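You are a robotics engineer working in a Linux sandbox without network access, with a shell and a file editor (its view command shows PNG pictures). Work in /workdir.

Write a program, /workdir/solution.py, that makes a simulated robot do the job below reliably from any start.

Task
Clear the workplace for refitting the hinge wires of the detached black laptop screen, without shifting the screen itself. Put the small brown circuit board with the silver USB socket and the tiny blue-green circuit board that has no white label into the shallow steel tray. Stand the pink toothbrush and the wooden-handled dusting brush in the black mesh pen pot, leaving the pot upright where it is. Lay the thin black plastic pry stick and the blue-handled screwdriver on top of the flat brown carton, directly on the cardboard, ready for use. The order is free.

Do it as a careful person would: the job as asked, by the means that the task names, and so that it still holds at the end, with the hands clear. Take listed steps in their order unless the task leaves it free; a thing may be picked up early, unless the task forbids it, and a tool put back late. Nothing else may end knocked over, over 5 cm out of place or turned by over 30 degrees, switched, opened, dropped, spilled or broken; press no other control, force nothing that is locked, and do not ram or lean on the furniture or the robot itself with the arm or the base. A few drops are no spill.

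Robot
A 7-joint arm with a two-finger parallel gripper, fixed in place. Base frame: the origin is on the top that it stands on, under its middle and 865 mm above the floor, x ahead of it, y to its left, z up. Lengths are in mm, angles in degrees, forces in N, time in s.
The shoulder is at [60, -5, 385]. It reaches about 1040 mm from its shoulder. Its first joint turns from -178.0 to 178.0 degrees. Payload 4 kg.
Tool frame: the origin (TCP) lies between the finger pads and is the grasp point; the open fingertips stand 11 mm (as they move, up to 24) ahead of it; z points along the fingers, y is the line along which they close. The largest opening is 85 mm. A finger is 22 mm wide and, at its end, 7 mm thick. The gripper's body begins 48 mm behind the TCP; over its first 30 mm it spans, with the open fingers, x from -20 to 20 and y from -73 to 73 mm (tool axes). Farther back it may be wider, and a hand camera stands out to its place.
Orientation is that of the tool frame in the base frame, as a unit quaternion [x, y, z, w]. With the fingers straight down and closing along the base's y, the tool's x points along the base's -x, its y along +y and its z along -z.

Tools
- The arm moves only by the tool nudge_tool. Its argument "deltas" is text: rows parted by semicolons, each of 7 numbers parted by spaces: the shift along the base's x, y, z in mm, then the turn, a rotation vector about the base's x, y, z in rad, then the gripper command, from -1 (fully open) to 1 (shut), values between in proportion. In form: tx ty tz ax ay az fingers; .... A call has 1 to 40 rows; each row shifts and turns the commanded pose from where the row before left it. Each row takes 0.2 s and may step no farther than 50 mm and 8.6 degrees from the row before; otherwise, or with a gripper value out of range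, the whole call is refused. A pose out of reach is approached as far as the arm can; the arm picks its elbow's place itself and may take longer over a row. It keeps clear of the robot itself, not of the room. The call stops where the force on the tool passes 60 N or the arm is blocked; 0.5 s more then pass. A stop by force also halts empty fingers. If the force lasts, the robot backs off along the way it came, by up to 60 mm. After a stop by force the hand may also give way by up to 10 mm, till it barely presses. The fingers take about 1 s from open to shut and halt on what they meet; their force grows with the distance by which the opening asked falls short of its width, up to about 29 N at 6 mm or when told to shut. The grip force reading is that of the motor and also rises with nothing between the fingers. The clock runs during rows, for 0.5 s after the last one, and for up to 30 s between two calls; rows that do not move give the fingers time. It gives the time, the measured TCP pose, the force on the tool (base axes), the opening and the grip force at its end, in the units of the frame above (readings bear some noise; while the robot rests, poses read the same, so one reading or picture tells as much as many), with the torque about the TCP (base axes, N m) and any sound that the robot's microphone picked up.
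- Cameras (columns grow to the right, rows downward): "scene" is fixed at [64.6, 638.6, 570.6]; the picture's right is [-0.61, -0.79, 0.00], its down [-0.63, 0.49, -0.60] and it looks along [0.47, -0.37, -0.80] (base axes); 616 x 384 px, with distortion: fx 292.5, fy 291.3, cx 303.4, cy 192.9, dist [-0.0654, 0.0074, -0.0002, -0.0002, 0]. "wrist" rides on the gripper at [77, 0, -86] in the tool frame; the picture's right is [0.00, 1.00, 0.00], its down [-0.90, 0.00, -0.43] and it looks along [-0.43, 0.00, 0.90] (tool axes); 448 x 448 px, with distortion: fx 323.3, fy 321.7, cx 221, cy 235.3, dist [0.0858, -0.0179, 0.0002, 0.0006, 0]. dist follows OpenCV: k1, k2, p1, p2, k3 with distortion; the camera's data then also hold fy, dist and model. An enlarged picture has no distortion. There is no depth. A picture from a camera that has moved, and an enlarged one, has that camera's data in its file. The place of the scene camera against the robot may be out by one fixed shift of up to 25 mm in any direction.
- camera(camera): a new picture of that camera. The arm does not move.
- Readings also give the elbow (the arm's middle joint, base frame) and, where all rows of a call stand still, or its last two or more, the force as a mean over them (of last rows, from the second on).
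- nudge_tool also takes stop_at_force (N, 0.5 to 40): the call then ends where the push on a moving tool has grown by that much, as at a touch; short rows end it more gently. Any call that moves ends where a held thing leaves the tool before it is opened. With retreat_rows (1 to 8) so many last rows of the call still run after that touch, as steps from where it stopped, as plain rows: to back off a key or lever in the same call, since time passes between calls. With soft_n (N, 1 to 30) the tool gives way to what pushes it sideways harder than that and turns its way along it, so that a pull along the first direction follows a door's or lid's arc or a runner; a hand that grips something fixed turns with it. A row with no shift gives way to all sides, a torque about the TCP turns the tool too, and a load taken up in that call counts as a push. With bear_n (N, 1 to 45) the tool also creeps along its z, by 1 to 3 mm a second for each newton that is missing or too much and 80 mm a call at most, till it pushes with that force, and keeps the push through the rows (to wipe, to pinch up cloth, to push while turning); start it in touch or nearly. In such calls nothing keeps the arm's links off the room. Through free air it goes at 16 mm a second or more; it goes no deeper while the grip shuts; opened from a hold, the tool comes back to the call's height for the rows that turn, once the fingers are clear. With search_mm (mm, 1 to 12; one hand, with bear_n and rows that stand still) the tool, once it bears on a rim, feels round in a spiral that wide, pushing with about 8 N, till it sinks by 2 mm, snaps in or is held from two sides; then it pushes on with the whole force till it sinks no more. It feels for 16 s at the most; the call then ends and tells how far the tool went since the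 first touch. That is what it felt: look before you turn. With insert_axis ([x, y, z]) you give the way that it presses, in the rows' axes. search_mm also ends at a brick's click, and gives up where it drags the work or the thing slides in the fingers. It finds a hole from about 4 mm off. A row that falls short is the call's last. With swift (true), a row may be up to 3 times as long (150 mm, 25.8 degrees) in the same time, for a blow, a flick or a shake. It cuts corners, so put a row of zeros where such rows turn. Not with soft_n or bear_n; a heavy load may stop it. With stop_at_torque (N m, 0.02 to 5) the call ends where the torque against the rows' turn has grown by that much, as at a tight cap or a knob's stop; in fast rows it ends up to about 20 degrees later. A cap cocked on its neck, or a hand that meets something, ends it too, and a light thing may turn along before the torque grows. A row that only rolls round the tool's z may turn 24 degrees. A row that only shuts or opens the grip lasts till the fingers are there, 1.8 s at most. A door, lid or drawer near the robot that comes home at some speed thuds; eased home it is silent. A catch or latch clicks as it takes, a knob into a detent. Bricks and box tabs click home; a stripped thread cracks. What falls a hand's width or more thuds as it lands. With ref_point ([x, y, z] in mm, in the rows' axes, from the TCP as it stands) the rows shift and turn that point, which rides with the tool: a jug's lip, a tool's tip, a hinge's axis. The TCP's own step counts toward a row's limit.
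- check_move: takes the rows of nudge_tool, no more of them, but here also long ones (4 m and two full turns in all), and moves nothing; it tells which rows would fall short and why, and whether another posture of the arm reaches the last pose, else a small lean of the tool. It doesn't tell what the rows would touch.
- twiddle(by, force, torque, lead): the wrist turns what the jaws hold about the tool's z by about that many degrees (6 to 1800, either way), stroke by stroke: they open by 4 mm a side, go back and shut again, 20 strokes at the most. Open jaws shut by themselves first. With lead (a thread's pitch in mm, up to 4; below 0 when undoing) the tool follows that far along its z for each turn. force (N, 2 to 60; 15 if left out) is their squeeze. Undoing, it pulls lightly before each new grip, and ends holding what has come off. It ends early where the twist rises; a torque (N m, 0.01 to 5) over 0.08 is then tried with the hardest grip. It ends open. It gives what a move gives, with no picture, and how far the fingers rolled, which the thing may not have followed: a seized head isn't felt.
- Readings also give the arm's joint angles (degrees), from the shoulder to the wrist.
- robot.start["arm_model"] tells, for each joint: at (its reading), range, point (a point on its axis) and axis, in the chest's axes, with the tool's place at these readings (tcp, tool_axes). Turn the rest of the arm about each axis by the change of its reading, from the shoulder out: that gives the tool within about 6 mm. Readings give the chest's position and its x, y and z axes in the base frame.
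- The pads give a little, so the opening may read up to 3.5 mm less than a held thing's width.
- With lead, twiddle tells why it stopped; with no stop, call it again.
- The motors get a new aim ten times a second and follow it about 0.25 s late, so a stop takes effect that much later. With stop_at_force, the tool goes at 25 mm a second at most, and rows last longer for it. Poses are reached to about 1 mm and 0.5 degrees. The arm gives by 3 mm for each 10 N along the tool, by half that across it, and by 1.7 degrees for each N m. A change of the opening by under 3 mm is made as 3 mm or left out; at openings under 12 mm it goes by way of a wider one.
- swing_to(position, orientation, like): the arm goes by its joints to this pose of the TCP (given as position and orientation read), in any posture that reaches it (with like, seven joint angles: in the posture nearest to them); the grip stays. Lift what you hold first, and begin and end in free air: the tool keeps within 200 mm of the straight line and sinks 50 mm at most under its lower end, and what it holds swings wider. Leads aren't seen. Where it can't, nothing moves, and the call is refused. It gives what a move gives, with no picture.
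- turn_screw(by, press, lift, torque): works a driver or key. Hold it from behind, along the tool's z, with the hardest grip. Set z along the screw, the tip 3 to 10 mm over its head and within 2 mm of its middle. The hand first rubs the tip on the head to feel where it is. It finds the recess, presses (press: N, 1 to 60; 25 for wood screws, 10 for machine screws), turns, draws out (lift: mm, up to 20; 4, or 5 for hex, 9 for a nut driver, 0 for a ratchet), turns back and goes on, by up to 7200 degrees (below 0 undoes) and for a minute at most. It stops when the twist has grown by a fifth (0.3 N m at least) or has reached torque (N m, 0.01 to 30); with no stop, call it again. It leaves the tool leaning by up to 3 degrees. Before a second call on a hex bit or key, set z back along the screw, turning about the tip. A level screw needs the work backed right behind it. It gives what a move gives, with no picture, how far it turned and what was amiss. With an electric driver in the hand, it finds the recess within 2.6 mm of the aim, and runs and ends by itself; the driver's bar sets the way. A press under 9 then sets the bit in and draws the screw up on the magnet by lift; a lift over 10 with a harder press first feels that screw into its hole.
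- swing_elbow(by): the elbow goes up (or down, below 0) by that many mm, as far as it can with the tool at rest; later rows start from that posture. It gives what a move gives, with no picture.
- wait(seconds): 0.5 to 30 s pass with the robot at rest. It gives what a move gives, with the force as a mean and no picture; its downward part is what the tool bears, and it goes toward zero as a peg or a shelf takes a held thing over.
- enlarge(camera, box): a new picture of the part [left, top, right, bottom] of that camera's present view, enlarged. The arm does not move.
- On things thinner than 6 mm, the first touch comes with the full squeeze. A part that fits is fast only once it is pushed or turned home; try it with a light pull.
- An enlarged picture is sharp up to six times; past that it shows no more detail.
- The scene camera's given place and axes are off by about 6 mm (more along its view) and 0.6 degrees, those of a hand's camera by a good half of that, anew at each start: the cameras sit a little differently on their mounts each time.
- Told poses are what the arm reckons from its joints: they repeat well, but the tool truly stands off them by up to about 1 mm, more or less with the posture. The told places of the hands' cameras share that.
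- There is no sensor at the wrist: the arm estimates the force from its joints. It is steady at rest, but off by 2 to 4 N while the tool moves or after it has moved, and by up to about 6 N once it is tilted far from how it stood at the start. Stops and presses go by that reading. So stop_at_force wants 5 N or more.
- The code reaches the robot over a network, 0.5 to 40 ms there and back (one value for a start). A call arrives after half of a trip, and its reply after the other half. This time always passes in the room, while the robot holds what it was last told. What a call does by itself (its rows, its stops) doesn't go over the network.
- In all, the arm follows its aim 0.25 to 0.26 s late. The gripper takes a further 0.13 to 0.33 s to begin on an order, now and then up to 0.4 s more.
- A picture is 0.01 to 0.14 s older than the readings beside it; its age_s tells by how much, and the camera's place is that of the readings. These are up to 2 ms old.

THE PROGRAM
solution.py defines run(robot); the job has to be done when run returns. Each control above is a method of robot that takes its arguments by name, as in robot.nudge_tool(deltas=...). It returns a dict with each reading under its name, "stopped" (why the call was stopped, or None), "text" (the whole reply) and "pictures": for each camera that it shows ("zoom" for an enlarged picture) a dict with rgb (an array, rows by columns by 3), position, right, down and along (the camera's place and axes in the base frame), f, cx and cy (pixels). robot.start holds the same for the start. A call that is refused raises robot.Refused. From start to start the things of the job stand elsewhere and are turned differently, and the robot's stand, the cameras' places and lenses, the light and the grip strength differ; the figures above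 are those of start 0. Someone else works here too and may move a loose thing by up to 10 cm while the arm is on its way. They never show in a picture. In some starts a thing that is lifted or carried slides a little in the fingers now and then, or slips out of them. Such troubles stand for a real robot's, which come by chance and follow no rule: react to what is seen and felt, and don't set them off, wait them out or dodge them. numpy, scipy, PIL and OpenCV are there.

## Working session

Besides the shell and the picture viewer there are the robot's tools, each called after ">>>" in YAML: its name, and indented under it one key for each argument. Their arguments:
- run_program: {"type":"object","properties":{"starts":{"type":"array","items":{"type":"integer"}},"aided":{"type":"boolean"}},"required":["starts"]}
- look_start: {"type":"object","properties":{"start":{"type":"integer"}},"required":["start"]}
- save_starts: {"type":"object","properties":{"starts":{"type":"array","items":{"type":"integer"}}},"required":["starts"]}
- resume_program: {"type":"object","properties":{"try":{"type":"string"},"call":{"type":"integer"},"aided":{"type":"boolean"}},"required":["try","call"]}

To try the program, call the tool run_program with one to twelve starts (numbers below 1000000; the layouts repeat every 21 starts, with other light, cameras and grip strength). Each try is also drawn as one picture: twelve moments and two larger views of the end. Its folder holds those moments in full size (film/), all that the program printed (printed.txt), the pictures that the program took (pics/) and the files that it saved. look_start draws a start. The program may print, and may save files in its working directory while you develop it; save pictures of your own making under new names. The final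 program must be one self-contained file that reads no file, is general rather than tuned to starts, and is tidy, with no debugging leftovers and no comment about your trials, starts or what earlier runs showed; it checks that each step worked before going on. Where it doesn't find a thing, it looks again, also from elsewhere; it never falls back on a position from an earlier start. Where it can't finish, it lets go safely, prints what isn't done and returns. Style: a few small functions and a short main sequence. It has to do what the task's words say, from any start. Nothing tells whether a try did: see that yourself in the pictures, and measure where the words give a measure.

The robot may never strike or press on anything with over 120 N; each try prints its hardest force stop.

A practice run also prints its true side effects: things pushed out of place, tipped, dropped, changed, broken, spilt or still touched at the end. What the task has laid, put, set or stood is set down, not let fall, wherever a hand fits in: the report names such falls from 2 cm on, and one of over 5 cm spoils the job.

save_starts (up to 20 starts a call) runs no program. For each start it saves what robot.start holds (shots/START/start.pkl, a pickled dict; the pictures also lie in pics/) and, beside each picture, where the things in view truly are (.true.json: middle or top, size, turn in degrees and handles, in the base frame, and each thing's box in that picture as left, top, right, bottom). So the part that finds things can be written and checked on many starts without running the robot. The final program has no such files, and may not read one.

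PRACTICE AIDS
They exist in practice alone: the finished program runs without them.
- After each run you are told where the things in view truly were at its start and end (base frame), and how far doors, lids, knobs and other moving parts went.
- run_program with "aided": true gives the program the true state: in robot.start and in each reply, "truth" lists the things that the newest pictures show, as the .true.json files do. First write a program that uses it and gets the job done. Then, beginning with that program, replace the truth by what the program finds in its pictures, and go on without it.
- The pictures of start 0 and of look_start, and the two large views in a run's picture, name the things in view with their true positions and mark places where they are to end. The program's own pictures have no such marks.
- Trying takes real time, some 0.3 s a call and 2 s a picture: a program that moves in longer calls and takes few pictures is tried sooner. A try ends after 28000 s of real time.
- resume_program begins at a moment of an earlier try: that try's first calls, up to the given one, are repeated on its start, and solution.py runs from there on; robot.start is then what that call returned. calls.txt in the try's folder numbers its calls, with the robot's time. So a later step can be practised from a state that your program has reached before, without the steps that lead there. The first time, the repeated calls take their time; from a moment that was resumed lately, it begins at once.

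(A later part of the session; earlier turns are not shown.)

```bash
cd /workdir; cat dev/aided_main.py
```

```text
import itertools, pickle
from collections import namedtuple
import cv2
import numpy as np
from scipy.spatial.transform import Rotation

DESK, CARTON, SCREEN, TRAY = -125.0, -70.0, -64.0, -121.0
SHOULDER = np.array([60.0, -5.0, 385.0])
CAMERA = np.array([77.0, 0.0, -86.0])
Spot = namedtuple("Spot", "xy yaw z score")
Kind = namedtuple("Kind", "name size grips width opening squeeze pitch bite")
Held = namedtuple("Held", "kind grip pitch roll")
K = dict(
 usb=Kind('brown USB socket board',(32,28,7),[(-9.3,-5.5,t) for t in (0,180,90,270)],13.5,30,0,12,5),
 teal=Kind('small green circuit board',(30,14,3),[(0,0,0),(0,0,180)],12.9,24,11,12,1),
 brush=Kind('dusting brush',(199,51,13),[(48,0,0)],46.5,66,0,0,13),
 tooth=Kind('pink toothbrush',(175,20,15),[(36,0,0)],12.3,30,0,0,13),
 pry=Kind('plastic pry stick',(150,6,5),[(x,0,t) for x in (0,-20,20,-40,35) for t in (0,180)],6,20,0,6,5),
 driver=Kind('small cross screwdriver',(125,11,11),[(x,0,t) for x in (-18,-32,-5) for t in (0,180)],10.5,25,0,6,10))
class Trouble(Exception): pass
LOG=open('log.txt','w')
def print(*a): LOG.write(' '.join(map(str,a))+'\n'); LOG.flush()
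def wrap(a): return (a+180)%360-180
def unit(a): return np.stack([np.cos(np.radians(a)),np.sin(np.radians(a))],-1)
def azimuth(p): return np.degrees(np.arctan2(p[...,1]-SHOULDER[1],p[...,0]-SHOULDER[0]))
def turned(v,a): 
    v=np.asarray(v,float); return v[...,:1]*unit(a)+v[...,1:2]*unit(a+90)
def rotation(pose): return Rotation.from_euler("ZYX",np.asarray(pose)[...,3:]*[1,-1,1]+[0,0,180],degrees=True)
def fingertip(w): return float(np.interp(w,[0,20,30,42,55,70,85],[24,23.9,23.3,22,19.9,17,12]))
def pose_with(point, where, heading, pitch, roll=0):
    pose=np.array([0,0,0,heading,pitch,roll],float)
    pose[:3]=where-rotation(pose).apply(point)
    pose[3]=azimuth(pose)+wrap(heading-azimuth(pose))
    return pose
def raised(pose,dz): return pose+[0,0,dz,0,0,0]
def line(a,b,step=40):
    d=b-a; n=int(max(1,np.ceil(np.linalg.norm(d[:3])/step),np.ceil(np.abs(d[3:]).sum()/8)))
    return np.linspace(a,b,n+1)
def box_distance(xy,spot,half):
    q=np.abs(turned(xy-spot.xy,-spot.yaw))-half
    return np.linalg.norm(np.maximum(q,0),axis=-1)+np.minimum(q.max(-1),0)

class Arm:
    def __init__(s,robot):
        s.robot,s.grip,s.held=robot,-1.0,None
        s.pose=np.array([*robot.start['position'],0,0,0],float); s.pose[3]=azimuth(s.pose)+robot.start['joint angles'][6]
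        s.read(robot.start,s.pose[3]); s.posts={}; s.carton=None
    def read(s,reply,heading):
        h,p,r=Rotation.from_quat(reply['orientation']).as_euler('ZYX',degrees=True)
        s.pose=np.array([*reply['position'],heading+wrap(h-heading),-p,wrap(r-180)]); s.width=reply['gripper_width']; s.reply=reply
    def move(s,*poses,step=40,**stop):
        path=np.vstack([s.pose]+[line(a,b,step)[1:] for a,b in zip((s.pose,)+poses,poses)])
        while len(path)>1:
            part,path=path[:41],path[40:]
            R=rotation(part); rows=np.c_[np.diff(part[:,:3],axis=0),(R[1:]*R[:-1].inv()).as_rotvec(),np.full(len(part)-1,s.grip)]
            s.read(s.robot.nudge_tool(deltas=';'.join(' '.join('%.4f'%v for v in r) for r in rows),**stop),part[-1,3])
            log(s,'move',part[-1])
            if s.held and s.width<s.held.kind.width*0.8-1.5+(2.5 if s.held.kind.squeeze else 0): raise Trouble('slipped')
            if s.reply['stopped'] and stop: return True
            if np.abs(s.pose-part[-1]).max()>15: raise Trouble('short %s'%s.reply['stopped'])
    def fingers(s,w):
        s.grip=float(np.clip(1-w/42.7,-1,1)); s.read(s.robot.nudge_tool(deltas='0 0 0 0 0 0 %.4f'%s.grip),s.pose[3]); log(s,'grip',s.pose)
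    def balls(s,w,load):
        b=[(0,y*(w/2+10),0,12) for y in (-1,1)]+[(0,y*max(42,w/2+8),-48,25) for y in (-1,1)]+[(55,y*28,-160,28) for y in (-1,1)]
        b+=[(0,0,z,45) for z in range(-110,-340,-45)]+[(80,0,-95,28)]
        if load: b+=[(*q,s.held.kind.size[1]/3) for q in in_hand(s.held,np.linspace(-.5,.5,7)*s.held.kind.size[0])]
        return np.array(b,float)
    def margins(s,poses,w,load=False):
        poses=np.atleast_2d(poses); b=s.balls(w,load); R=rotation(poses).as_matrix()
        q=poses[:,None,:3]+np.einsum('nij,kj->nki',R,b[:,:3]); xy,z=q[...,:2],q[...,2]
        flat=z-DESK
        if s.carton: flat=np.minimum(flat,np.hypot(np.maximum(box_distance(xy,s.carton,(220,160)),0),np.maximum(z-CARTON,0)))
        gap=flat+8
        for c,r,top in s.posts.values(): gap=np.minimum(gap,np.hypot(np.maximum(np.linalg.norm(xy-c,axis=-1)-r,0),np.maximum(z-top,0)))
        reach=np.linalg.norm(poses[:,:3]-309.5*R[:,:,2]-SHOULDER,axis=1)
        return np.min([(gap-b[:,3]).min(1),740-reach,reach-270,170-np.abs(poses[:,3]-azimuth(poses))],axis=0)
    def choose(s,poses,costs,w,rise=0):
        poses=np.array(poses); m=np.minimum(s.margins(poses,w),s.margins(raised(poses,rise),w))
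        k=np.argmin(np.array(costs)+np.maximum(18-m,0)**2)
        if m[k]<6: raise Trouble('out of reach %.0f'%m[k])
        return k
    def travel(s,goal):
        routes=[]; side=np.r_[turned(unit(azimuth((goal+s.pose)/2)),0),0,0,0,0]
        for z in (-15,30,80,130,180,230,280,330):
            a,b=(raised(p,max(z-p[2],0)) for p in (s.pose,goal))
            for out in (0,100):
                route=[a,(a+b)/2+out*side,b,goal] if out else [a,b,goal]
                path=np.vstack([line(p,q,20) for p,q in zip([s.pose]+route,route)])
                m=s.margins(path,s.width,bool(s.held)); routes.append((m.min()-min(m[0],m[-1],22),route))
        best=max(r[0] for r in routes)
        route=next(r for m,r in routes if m>=min(best,0)-2)
        print('   travel margin %.0f z %.0f'%(best,route[0][2]))
        s.move(*route)
    def picture(s,tag,box=(0,0,448,448)):
        r=s.robot.enlarge(camera='wrist',box=list(box)); p=dict(r['pictures']['zoom'])
        p.update(pose=s.pose.copy(),width=s.width,tag=tag,truth=r.get('truth'),held=s.held and s.held.kind.name); s.T.update({t['name']:t for t in r['truth']})
        p['rgb']=cv2.imencode('.png',p['rgb'])[1]; PICS.append(p); return p
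PICS=[]
def log(s,what,goal):
    T={t['name']:t for t in s.reply['truth']}; r=s.reply; extra=''
    for n,t in T.items():
        o=s.T.get(n)
        if o and 'yaw' in t and 'centre' in t and (not s.held or n!=s.held.kind.name) and np.linalg.norm(np.subtract(t['centre'],o['centre']))>3.5: extra+=' MOVED %s %s->%s yaw %s->%s tilt %s'%(n,o['centre'],t['centre'],o['yaw'],t['yaw'],t['tilt'])
    s.T.update(T)
    if s.held:
        t=T[s.held.kind.name]; extra+=' rel %s yaw %.0f tilt %s'%(rotation(s.pose).inv().apply(t['centre']-s.pose[:3]).round(0),wrap(t['yaw']-s.pose[3]),t['tilt'])
    print(what,r['t'],s.pose.round(0).astype(int).tolist(),'e%.1f'%np.abs(s.pose-goal).max(),'w',s.width,r['finger_force'],'q',[int(q) for q in r['joint angles']],(r['stopped'] or '')[:48],extra)
def grip_pose(held,spot,w):
    x,y,turn=held.grip; h=spot.yaw+turn; sg=np.sign(held.pitch)
    off=min(11,held.kind.bite/2/max(np.tan(np.radians(abs(held.pitch))),1e-3))
    xy=spot.xy+turned([x,y],spot.yaw)-sg*off*unit(h)
    return pose_with([-11*sg,0,fingertip(w)],[*xy,spot.z+(w/2+7)*abs(np.sin(np.radians(held.roll)))],h,held.pitch,held.roll)
def in_hand(held,xs):
    pose=grip_pose(held,Spot(np.zeros(2),0,0,0),held.kind.width)
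    return rotation(pose).inv().apply([[x,0,held.kind.size[2]/2] for x in xs]-pose[:3])
def see(arm,name,tag):
    arm.picture(tag+':'+name); t=arm.T[name]
    z=t['foot_top_z'][0]; z=min((DESK,CARTON,SCREEN,TRAY),key=lambda v:abs(v-z))
    if name=='dusting brush' or name=='pink toothbrush': z=CARTON if z>-90 else DESK
    return Spot(np.array(t['centre'][:2]),t['yaw'],z,1)
def look_at(arm,xy,z,dist):
    a=azimuth(xy); opts=[(d,h,p) for d in (dist,dist+60,dist+130) for h in (0,-40,40) for p in np.arange(5.5,56,5)]
    poses=[pose_with(CAMERA+d*np.array([-.43,0,.9]),[*xy,z],a+h,p) for d,h,p in opts]
    arm.travel(poses[arm.choose(poses,[(d-dist)/4+abs(h)/4+abs(p-25.5) for d,h,p in opts],arm.width)])
def locate(arm,name,dist=260):
    t=arm.T[name]; look_at(arm,np.array(t['centre'][:2]),t['centre'][2],dist); return see(arm,name,'look')
def plan_grip(arm,kind,spot,attempt):
    opts=[Held(kind,g,p,r) for g in kind.grips for p in range(-24,43,6) if kind.bite>2 or abs(p)>8 for r in ((0,) if kind.bite<5 else (0,-8,8,-16,16))]
    poses=[grip_pose(o,spot,kind.opening) for o in opts]
    costs=[abs(o.pitch-kind.pitch)*(1 if o.pitch>=0 else .7)+abs(o.roll)*5+abs(p[3]-azimuth(p))/15+np.hypot(*np.subtract(o.grip,kind.grips[0])[:2])/4 for o,p in zip(opts,poses)]
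    k=arm.choose(poses,costs,kind.opening,35); return opts[k],poses[k]
def pick(arm,kind,attempt):
    spot=locate(arm,kind.name,200 if kind.size[0]<50 else 280); arm.fingers(kind.opening)
    for _ in range(5):
        held,pose=plan_grip(arm,kind,spot,attempt); print('  grip',held[1:])
        arm.travel(raised(pose,35)); new=see(arm,kind.name,'hover')
        if np.linalg.norm(new.xy-spot.xy)<3:
            arm.move(raised(pose,14)); new=see(arm,kind.name,'low')
            if np.linalg.norm(new.xy-spot.xy)<3: break
            arm.move(raised(pose,35))
        spot=new
    arm.move(raised(pose,-5),step=3,stop_at_force=5); print('  touch %.1f'%(arm.pose[2]-pose[2]))
    if not kind.squeeze: arm.move(raised(arm.pose,0.7+fingertip(kind.width)-fingertip(kind.opening)))
    see(arm,kind.name,'touch'); arm.fingers(kind.squeeze)
    if abs(arm.width-kind.width)>(0.6 if kind.squeeze else 3): raise Trouble('missed')
    arm.held=held; arm.move(raised(pose,15),step=5); arm.move(raised(pose,40),step=15); arm.picture('held:'+kind.name)
def lay(arm,spots,dest):
    held=arm.held; w=held.kind.width+9
    opts=[(held._replace(pitch=held.pitch+d),s,c+abs(d)*4) for s,c in spots for d in (0,6,-6,12,-12)]
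    poses=[grip_pose(o,s,w) for o,s,c in opts]
    pose=poses[arm.choose(poses,[c+abs(p[3]-azimuth(p))/15 for (o,s,c),p in zip(opts,poses)],w,50)]
    arm.travel(raised(pose,75)); see(arm,dest,'carry'); arm.move(raised(pose,25)); see(arm,dest,'carrylow')
    arm.move(raised(pose,10)); arm.move(raised(pose,-5),step=3,stop_at_force=5); print('  touch %.1f'%(arm.pose[2]-pose[2]))
    arm.move(raised(arm.pose,0.7)); arm.held=None; arm.fingers(w); arm.move(raised(arm.pose,50),step=20)
def stand(arm,pot,second):
    held=arm.held; foot=in_hand(held,[-held.kind.size[0]/2])[0]; h=azimuth(pot.xy)
    def at(u,v,z,lean): return pose_with(foot,[*(pot.xy+turned([u,v],h)),z],h,held.pitch+90-lean)
    arm.travel(at(-10,0,-5,10)); arm.picture('overpot:'+held.kind.name)
    if second: arm.move(at(-12,6,-55,10),at(-10,21,-75,10),at(-10,21,-108,12),step=12); end=at(-10,21,-123,12)
    else: arm.move(at(-10,0,-50,10),at(-16,0,-108,22),step=12); end=at(-16,0,-123,22)
    arm.move(end,step=3,stop_at_force=5); print('  touch %.1f'%(arm.pose[2]-end[2]))
    arm.held=None; arm.fingers(held.kind.opening); back=arm.pose.copy(); back[:3]-=rotation(back).apply([-20,0,70]); arm.move(back,step=15); arm.picture('stood:'+held.kind.name)
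    arm.move(raised(back,60)); arm.posts['top']=(pot.xy+turned([55,0],h),40,60)
def run(robot):
    try: job(robot)
    finally: pickle.dump(PICS,open('pics.pkl','wb'))
def job(robot):
    arm=Arm(robot); arm.T={t['name']:t for t in robot.start['truth']}
    arm.move(raised(arm.pose,max(0,300-arm.pose[2])))
    sweep=[-30,-3,24,51,78]
    for a in sweep if azimuth(arm.pose)<24 else sweep[::-1]:
        arm.move(pose_with(CAMERA,[*(SHOULDER[:2]+590*unit(a)),530],a,25.5)); arm.picture('survey')
    t=arm.T['flat carton']; arm.carton=Spot(np.array(t['centre'][:2]),t['yaw'],CARTON,1)
    arm.posts['can']=(np.array(arm.T['foam cleaner can']['centre'][:2]),30,175); arm.posts['pot']=(np.array(arm.T['pen pot']['centre'][:2]),42,-24)
    locate(arm,'foam can cap',260)
    look_at(arm,arm.carton.xy+turned([-80,90],arm.carton.yaw),CARTON,260); arm.picture('calib0'); arm.fingers(0); arm.picture('calib1'); arm.fingers(85)
    for key in K:
        kind=K[key]
        for attempt in range(3):
            print('=====',key,attempt)
            try:
                arm.fingers(85)
                if key in ('usb','teal'):
                    locate(arm,'steel screw tray'); pick(arm,kind,attempt); t=arm.T['steel screw tray']; c=np.array(t['centre'][:2])+unit(t['yaw'])*(-20 if key=='usb' else 22)
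                    lay(arm,[(Spot(c,t['yaw']+d,TRAY,1),0 if d%90==0 else 10) for d in range(0,360,30)],'steel screw tray'); arm.fingers(85); locate(arm,'steel screw tray')
                elif key in ('brush','tooth'):
                    pot=locate(arm,'pen pot',330); pick(arm,kind,attempt); stand(arm,pot,key=='tooth'); arm.fingers(85); locate(arm,'pen pot',330)
                else:
                    locate(arm,'flat carton',420); pick(arm,kind,attempt); c=arm.carton
                    lay(arm,[(Spot(c.xy+turned([-95,125] if key=='pry' else [-110,85],c.yaw),c.yaw+d,CARTON,1),0) for d in (0,180)],'flat carton'); arm.fingers(85); locate(arm,kind.name)
                break
            except Trouble as e:
                print('TROUBLE',key,e); arm.held=None; arm.picture('trouble'); arm.fingers(kind.opening); arm.move(raised(arm.pose,60)); arm.robot.wait(seconds=1); arm.picture('after'); t=arm.T[kind.name]; print('  now',t['centre'],t['yaw'],t['tilt'])
```

```bash
cd /workdir; cat dev/ev.py dev/data.py dev/show.py dev/m.py; ps aux | grep ev.py | head -3; cat /tmp/s.txt
```

```text
import sys,time,re; sys.path.insert(0,'/workdir/dev')
import data
from m import montage
exec(open('/workdir/dev/common.py').read()+open('/workdir/dev/vision.py').read())
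TN={'carton':'flat carton','screen':'screen panel','can':'foam can cap','pot':'pen pot','tray':'steel screw tray','USB board':'brown USB socket board','blue-green board':'small green circuit board','dusting brush':'dusting brush','toothbrush':'pink toothbrush','pry stick':'plastic pry stick','screwdriver':'small cross screwdriver'}
class Run:
    def __init__(s,d):
        s.name=d.split('start')[1]; s.P=P=data._load(d); T={}
        for p in P: T={**T,**p['T']}; p['A']=T
        s.V=[View(p,p['pose'],p['width']) for p in P]
        s.grey=np.median([log_colour(p['rgb'][:280]) for p in P if p['tag']=='survey'],axis=(0,1,2)).astype('f4')
        c=[v for v,p in zip(s.V,P) if p['tag'].startswith('calib')]; s.shift=camera_shift(*c[:2])
        t=T['flat carton']; s.carton=Spot(np.array(t['centre'][:2]),t['yaw'],CARTON_TOP)
        s.screen=Spot(s.carton.xy+turned([144,-43],s.carton.yaw),s.carton.yaw,SCREEN_TOP)
    def view(s,i):
        return s.V[i] if s.V[i].maps else s.V[i].develop(s.grey,s.shift)
    def ground(s,name,i):
        const={'carton':CARTON_TOP,'screen':SCREEN_TOP,'can':CARTON_TOP,'pot':DESK,'tray':DESK}.get(name)
        if const: return lambda xy: np.full(len(xy),const)
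        t=s.P[i]['A']['steel screw tray']; tray=Spot(np.array(t['centre'][:2]),t['yaw'],0)
        return lambda xy: np.select([box_distance(xy,s.screen,SCREEN_HALF)<0,box_distance(xy,s.carton,CARTON_HALF)<0,box_distance(xy,tray,TRAY_HALF)<0],[SCREEN_TOP,CARTON_TOP,TRAY_FLOOR],DESK)
    def truth(s,name,i):
        if name=='screen': return s.screen._replace(xy=s.carton.xy+turned([137,-43.5],s.carton.yaw))
        t=s.P[i]['A'].get(TN[name]) or s.P[-1]['A'][TN[name]]; return Spot(np.array(t['centre'][:2]),t['yaw'],t['centre'][2],t.get('tilt',0))
def err(name,sp,t):
    sym=SHAPES[name].symmetry; e=turned(sp.xy-t.xy,-t.yaw)
    return np.r_[e,(sp.yaw-t.yaw+sym/2)%sym-sym/2 if sym else 0]
def draw(v,name,sp,t=None,size=None):
    im=v.rgb[...,::-1].copy(); im=cv2.resize(im,None,fx=2,fy=2)
    for c in SHAPES[name].cues:
        for q in v.pixels(placed(c.points,np.array([[*sp.xy,sp.z,sp.yaw]])))[0]: cv2.circle(im,(int(q[0]*2+1),int(q[1]*2+1)),1,(0,255,0) if c.normals is not None else (0,255,255),-1)
    h=np.isnan(v.maps['light']); h=cv2.resize(h.astype('u1'),None,fx=2,fy=2); im[cv2.morphologyEx(h,cv2.MORPH_GRADIENT,np.ones((2,2)))>0]=(0,0,255)
    return im
def cues(views,name,sp,reach=None):
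    sh=SHAPES[name]; px=(views[0].position[2]-sp.z)/views[0].f
    return np.array([support(views,c,np.array([[*sp.xy,sp.z,sp.yaw]]),reach or max(2*px,sh.step/2))[0] for c in sh.cues]).round(2)
def close(names,pat='01[2-9]_start*',tags='look|hover|low',radius=110,verbose=False):
    from collections import defaultdict
    S=defaultdict(list); bad=[]; t0=time.time(); n=0
    for d in data.runs(pat):
        R=Run(d)
        for i,p in enumerate(R.P):
            tag,_,what=p['tag'].partition(':')
            for name in names:
                if what!=TN[name] or not re.fullmatch(tags,tag) or name=='carton': continue
                t=R.truth(name,i); v=R.view(i); L=detect([v],SHAPES[name],R.ground(name,i),t.xy,radius); n+=1
                e=err(name,L[0],t); rad=SHAPES[name].radius
                wrong=[s.score for s in L if np.abs(err(name,s,t)[:2]).max()>max(10,rad/4) or abs(err(name,s,t)[2])>25]
                S[name,tag].append([*e,L[0].score,max(wrong,default=0),*cues([v],name,L[0])])
                if np.abs(e[:2]).max()>6 or abs(e[2])>5 or L[0].score<.55:
                    len(bad)<8 and print('  BAD',R.name,i,name,tag,e.round(1),round(L[0].score,2),cues([v],name,L[0])); bad.append(draw(v,name,L[0]))
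                v.maps=None
    for k,v in S.items():
        v=np.array(v); g=v[np.abs(v[:,:2]).max(1)<10]
        if not len(g): continue
        print('%-16s %-8s n%3d err mean %s sd %s score min %.2f med %.2f wrong max %.2f'%(*k,len(v),g[:,:3].mean(0).round(1),g[:,:3].std(0).round(1),g[:,3].min(),np.median(g[:,3]),v[:,4].max()), 'cues', np.median(g[:,5:],0).round(2) if verbose else '')
    print('time/detect %.2f'%((time.time()-t0)/max(n,1)))
    if bad: montage(bad[:12],4,'/workdir/dev/o1.png',.5)
def survey(names,pat='01[2-9]_start*'):
    from collections import defaultdict
    S=defaultdict(list); bad=[]; T=defaultdict(float); runs=data.runs(pat)
    for d in runs:
        R=Run(d); I=[i for i,p in enumerate(R.P) if p['tag']=='survey'][:5]; V=[R.view(i) for i in I]
        for name in names:
            t0=time.time(); t=R.truth(name,I[-1]); g=R.ground(name,I[-1])
            if name in('carton','screen','can','pot'): L=[(s,V) for s in detect(V,SHAPES[name],g,SHOULDER[:2]+[400,220],700)]
            else: L=sorted([(s,[v]) for v in V for s in detect([v],SHAPES[name],g,v.position[:2],380)],key=lambda x:-x[0].score)
            T[name]+=time.time()-t0
            ok=[np.abs(err(name,s,t)[:2]).max()<15 for s,v in L]; far=[(s,v) for s,v in L if np.linalg.norm(s.xy-t.xy)>SHAPES[name].radius*.8]
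            good=[x for x,o in zip(L,ok) if o]; e=err(name,good[0][0],t) if good else np.zeros(3)
            S[name].append([*e,good[0][0].score if good else 0,far[0][0].score if far else 0])
            if not ok[0] or far and far[0][0].score>L[0][0].score-.08:
                s,v=far[0] if ok[0] else L[0]
                len(bad)<10 and print('  BAD',R.name,name,'true %.2f'%S[name][-1][3],cues(good[0][1],name,good[0][0]) if good else '','false %.2f'%s.score,cues(v,name,s),turned(s.xy-R.carton.xy,-R.carton.yaw).round())
                bad.append(draw(min(v,key=lambda v:np.linalg.norm(v.position[:2]-s.xy)),name,s))
    for k,v in S.items():
        v=np.array(v); print('%-16s err mean %s sd %s true min %.2f med %.2f  false max %.2f med %.2f  time %.1f'%(k,v[:,:3].mean(0).round(1),v[:,:3].std(0).round(1),v[:,3].min(),np.median(v[:,3]),v[:,4].max(),np.median(v[:,4]),T[k]/len(runs)))
    if bad: montage(bad[:12],4,'/workdir/dev/o2.png',.5)
if __name__=='__main__':
    np.set_printoptions(suppress=True,linewidth=200)
    names=[n for n in SHAPES if re.search(sys.argv[2],n)]
    close(names,*sys.argv[3:4],verbose='v' in sys.argv[1]) if 'c' in sys.argv[1] else survey(names,*sys.argv[3:4])
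import glob,pickle,cv2,numpy as np
def load(d):
    P=pickle.load(open(d+'/pics.pkl','rb'))
    for i,p in enumerate(P):
        p['rgb']=cv2.imdecode(p['rgb'],1); p['i']=i
        for k in ('position','right','down','along'): p[k]=np.array(p[k],float)
        p['T']={t['name']:t for t in (p['truth'] or [])}
    return P
def runs(pat='01[2-9]_start*'): return sorted(d[:-9] for d in glob.glob('/workdir/runs/%s/pics.pkl'%pat))
def proj(p,X):
    d=np.asarray(X,float)-p['position']; z=d@p['along']
    return np.stack([p['cx']+p['f']*(d@p['right'])/z,p['cy']+p['f']*(d@p['down'])/z],-1)
def rect(p,c,yaw,z,hx,hy,res):
    u,v=np.meshgrid(np.arange(-hx,hx,res)+res/2,-(np.arange(-hy,hy,res)+res/2)); a=np.radians(yaw)
    X=np.stack([c[0]+u*np.cos(a)-v*np.sin(a),c[1]+u*np.sin(a)+v*np.cos(a),np.full_like(u,z)],-1)
    m=proj(p,X).astype('f4'); return cv2.remap(p['rgb'],m[...,0],m[...,1],cv2.INTER_CUBIC)
from scipy.spatial.transform import Rotation
def rotation(pose): return Rotation.from_euler("ZYX",np.asarray(pose)[...,3:]*[1,-1,1]+[0,0,180],degrees=True)
def calib(a,b,TIP=(9.3,0,23.1)):
    tip=b['pose'][:3]+rotation(b['pose']).apply(TIP); q=proj(b,tip)
    A,B=[np.log(cv2.GaussianBlur(p['rgb'].astype('f4'),(0,0),1)+10) for p in (a,b)]
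    D=A-B; D=np.minimum(np.abs(D-np.median(D[:200],axis=(0,1))).sum(2),0.8)
    T=np.zeros((21,49),'f4'); T[11:,9:40]=1; T[10,9:40]=.5
    S=cv2.matchTemplate(D[200:330,150:300],T,cv2.TM_CCOEFF_NORMED); _,s,_,(c,r)=cv2.minMaxLoc(S)
    o=np.array([150+c+24,200+r+10])
    return (q-o)/b['f']*((tip-b['position'])@b['along']),s
_load=load
def load(d):
    P=_load(d); c=[p for p in P if p['tag'].startswith('calib')]
    if c:
        off,s=calib(*c[:2]); P[0]['cal']=(off,s)
        for p in P: p['raw']=p['position']; p['position']=p['position']+off[0]*p['right']+off[1]*p['down']
    return P
import sys,pickle,cv2,numpy as np
sys.path.insert(0,'/workdir/dev')
from m import montage
P=pickle.load(open(sys.argv[1]+'/pics.pkl','rb'))
pat=sys.argv[2] if len(sys.argv)>2 else ''
import re
sel=[(i,p) for i,p in enumerate(P) if re.search(pat,p['tag'])]
ims=[cv2.imdecode(p['rgb'],1)[...,::-1].copy() for i,p in sel]
montage(ims,int(sys.argv[3]) if len(sys.argv)>3 else 5,'dev/o1.png',float(sys.argv[4]) if len(sys.argv)>4 else 0.7,['%d %s'%(i,p['tag'][:26]) for i,p in sel])
print(len(P),len(sel))
import sys, cv2, numpy as np
def montage(files, cols, out, scale=1.0, labels=None):
    ims=[cv2.imread(f) if isinstance(f,str) else f for f in files]
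    ims=[cv2.resize(i,None,fx=scale,fy=scale,interpolation=cv2.INTER_CUBIC if scale>1 else cv2.INTER_AREA) for i in ims]
    h=max(i.shape[0] for i in ims); w=max(i.shape[1] for i in ims)
    rows=(len(ims)+cols-1)//cols
    M=np.zeros((rows*h,cols*w,3),np.uint8)
    for k,i in enumerate(ims):
        if labels: cv2.putText(i,str(labels[k]),(4,16),0,0.55,(0,255,255),1)
        M[k//cols*h:k//cols*h+i.shape[0],k%cols*w:k%cols*w+i.shape[1]]=i
    cv2.imwrite(out,M)
if __name__=='__main__':
    montage(sys.argv[4:],int(sys.argv[2]),sys.argv[1],float(sys.argv[3]),[f.split('/')[-1][:-4] for f in sys.argv[4:]])
agent     3179  0.0  0.0   4320  2672 ?        S    08:46   0:00 grep ev.py
```

```bash
cd /workdir; python3 dev/show.py runs/014_start22 'survey' 3 1 2>&1 | tail -2; ls runs; ls shots | tr '\n' ' '
```

```text
69 5
003_start7
004_start7
005_start7
006_start7
007_start7
008_start2
009_start3
010_start2
010_start7
011_start7
012_start0
012_start2
013_start2
014_start22
014_start24
014_start25
014_start26
014_start27
014_start28
014_start29
014_start30
014_start31
014_start32
015_start22
015_start24
015_start25
016_start29
0 1 10 11 12 13 14 15 16 17 18 19 2 20 21 22 23 24 25 26 27 28 29 3 30 31 32 33 34 35 36 37 38 39 4 5 6 7 8 9 
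```

View /workdir/dev/o1.png

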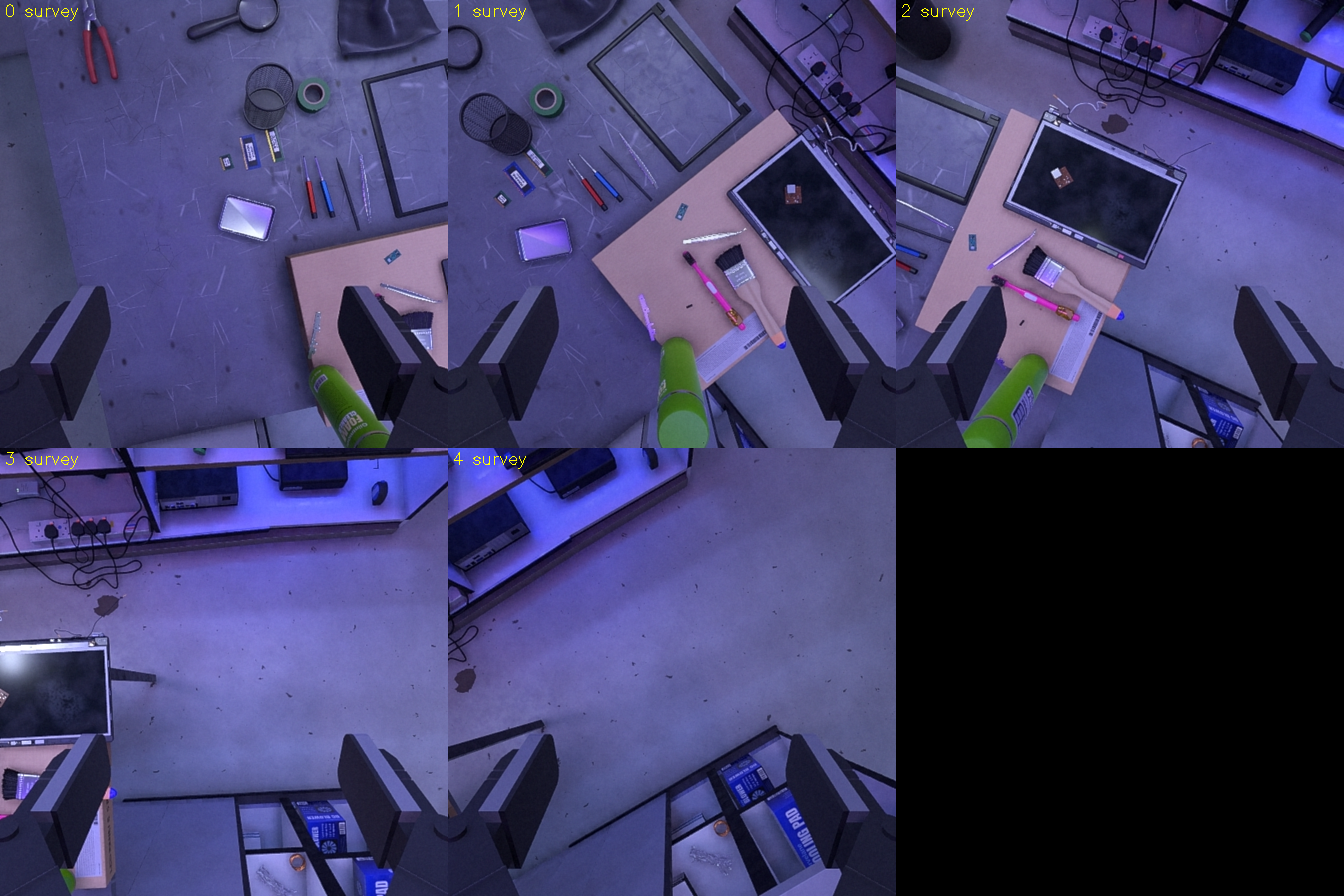

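View /workdir/start0/pics/000_scene.png

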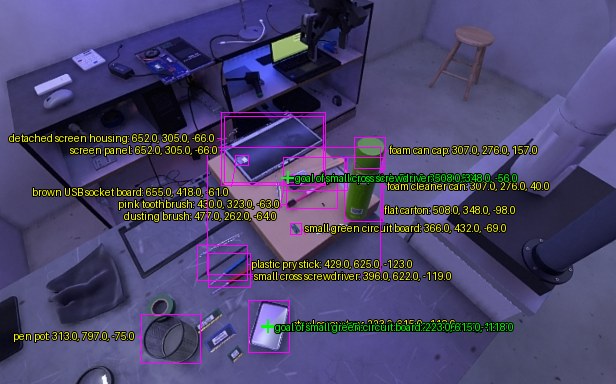

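```bash
sleep 120; cat /tmp/s.txt; cat /tmp/bash_jobs.1000/abdc06686e27/rc
```

```text
  BAD 0 pot true 0.00  false 0.72 [0.68 0.7  0.81] [ 602. -280.]
  BAD 0 blue-green board true 0.00  false 0.80 [1.   0.69 0.74 0.99 0.87] [-216. -691.]
  BAD 0 pry stick true 1.00 [1. 1. 1. 1. 1. 1. 1. 1. 1.] false 1.00 [1. 1. 1. 1. 1. 1. 1. 1. 1.] [392. 189.]
  BAD 2 pot true 0.44 [0.4  0.56 0.4 ] false 0.54 [0.52 0.6  0.55] [-177. -471.]
  BAD 2 pry stick true 1.00 [1. 1. 1. 1. 1. 1. 1. 1. 1.] false 0.98 [1.   0.96 1.   1.   1.   1.   1.   1.   1.  ] [ 473. -290.]
  BAD 22 carton true 0.41 [0.47 0.66 0.28] false 0.43 [0.37 0.55 0.43] [-172.    0.]
  BAD 22 can true 0.55 [0.7  0.48] false 0.49 [0.64 0.4 ] [-244. -124.]
  BAD 22 pot true 0.54 [0.49 0.72 0.49] false 0.67 [0.68 0.72 0.65] [ 474. -382.]
  BAD 22 blue-green board true 0.76 [0.69 0.77 0.6  1.   1.  ] false 0.79 [0.89 0.73 0.8  0.81 0.88] [-192. -568.]
  BAD 22 pry stick true 1.00 [1.   1.   1.   1.   1.   1.   1.   1.   0.99] false 1.00 [1. 1. 1. 1. 1. 1. 1. 1. 1.] [385. 191.]
carton           err mean [0. 1. 0.] sd [2.4 2.2 0.3] true min 0.41 med 0.46  false max 0.34 med 0.00  time 0.5
screen           err mean [ 1.1 -0.5 -0.1] sd [2.1 2.  0.2] true min 0.86 med 0.90  false max 0.65 med 0.58  time 11.4
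can              err mean [ 1.2 -1.7  0. ] sd [5.1 5.7 0. ] true min 0.44 med 0.55  false max 0.54 med 0.47  time 2.0
pot              err mean [-1.6 -0.3  0. ] sd [1.5 2.3 0. ] true min 0.00 med 0.48  false max 0.72 med 0.58  time 6.6
tray             err mean [-0.1  0.2 -0.1] sd [3.  3.3 1. ] true min 0.77 med 0.89  false max 0.76 med 0.67  time 13.4
USB board        err mean [-0.4  1.5 -2.3] sd [2.1 1.7 1.3] true min 0.91 med 0.99  false max 0.87 med 0.84  time 1.7
blue-green board err mean [0.6 0.3 3.6] sd [ 2.8  3.3 19.2] true min 0.00 med 0.68  false max 0.80 med 0.76  time 1.4
dusting brush    err mean [ 0.5  0.5 -0. ] sd [1.7 1.6 0.2] true min 0.00 med 0.93  false max 0.61 med 0.58  time 6.7
toothbrush       err mean [ 0.6 -0.  -0.4] sd [1.7 2.3 0.3] true min 0.78 med 0.80  false max 0.51 med 0.44  time 0.5
pry stick        err mean [-1.1  0.5 -0.1] sd [3.  3.  0.3] true min 0.99 med 1.00  false max 1.00 med 0.99  time 7.4
screwdriver      err mean [-0.1  1.4  0.7] sd [2.2 3.4 0.9] true min 0.80 med 0.87  false max 0.78 med 0.55  time 1.2
0
```

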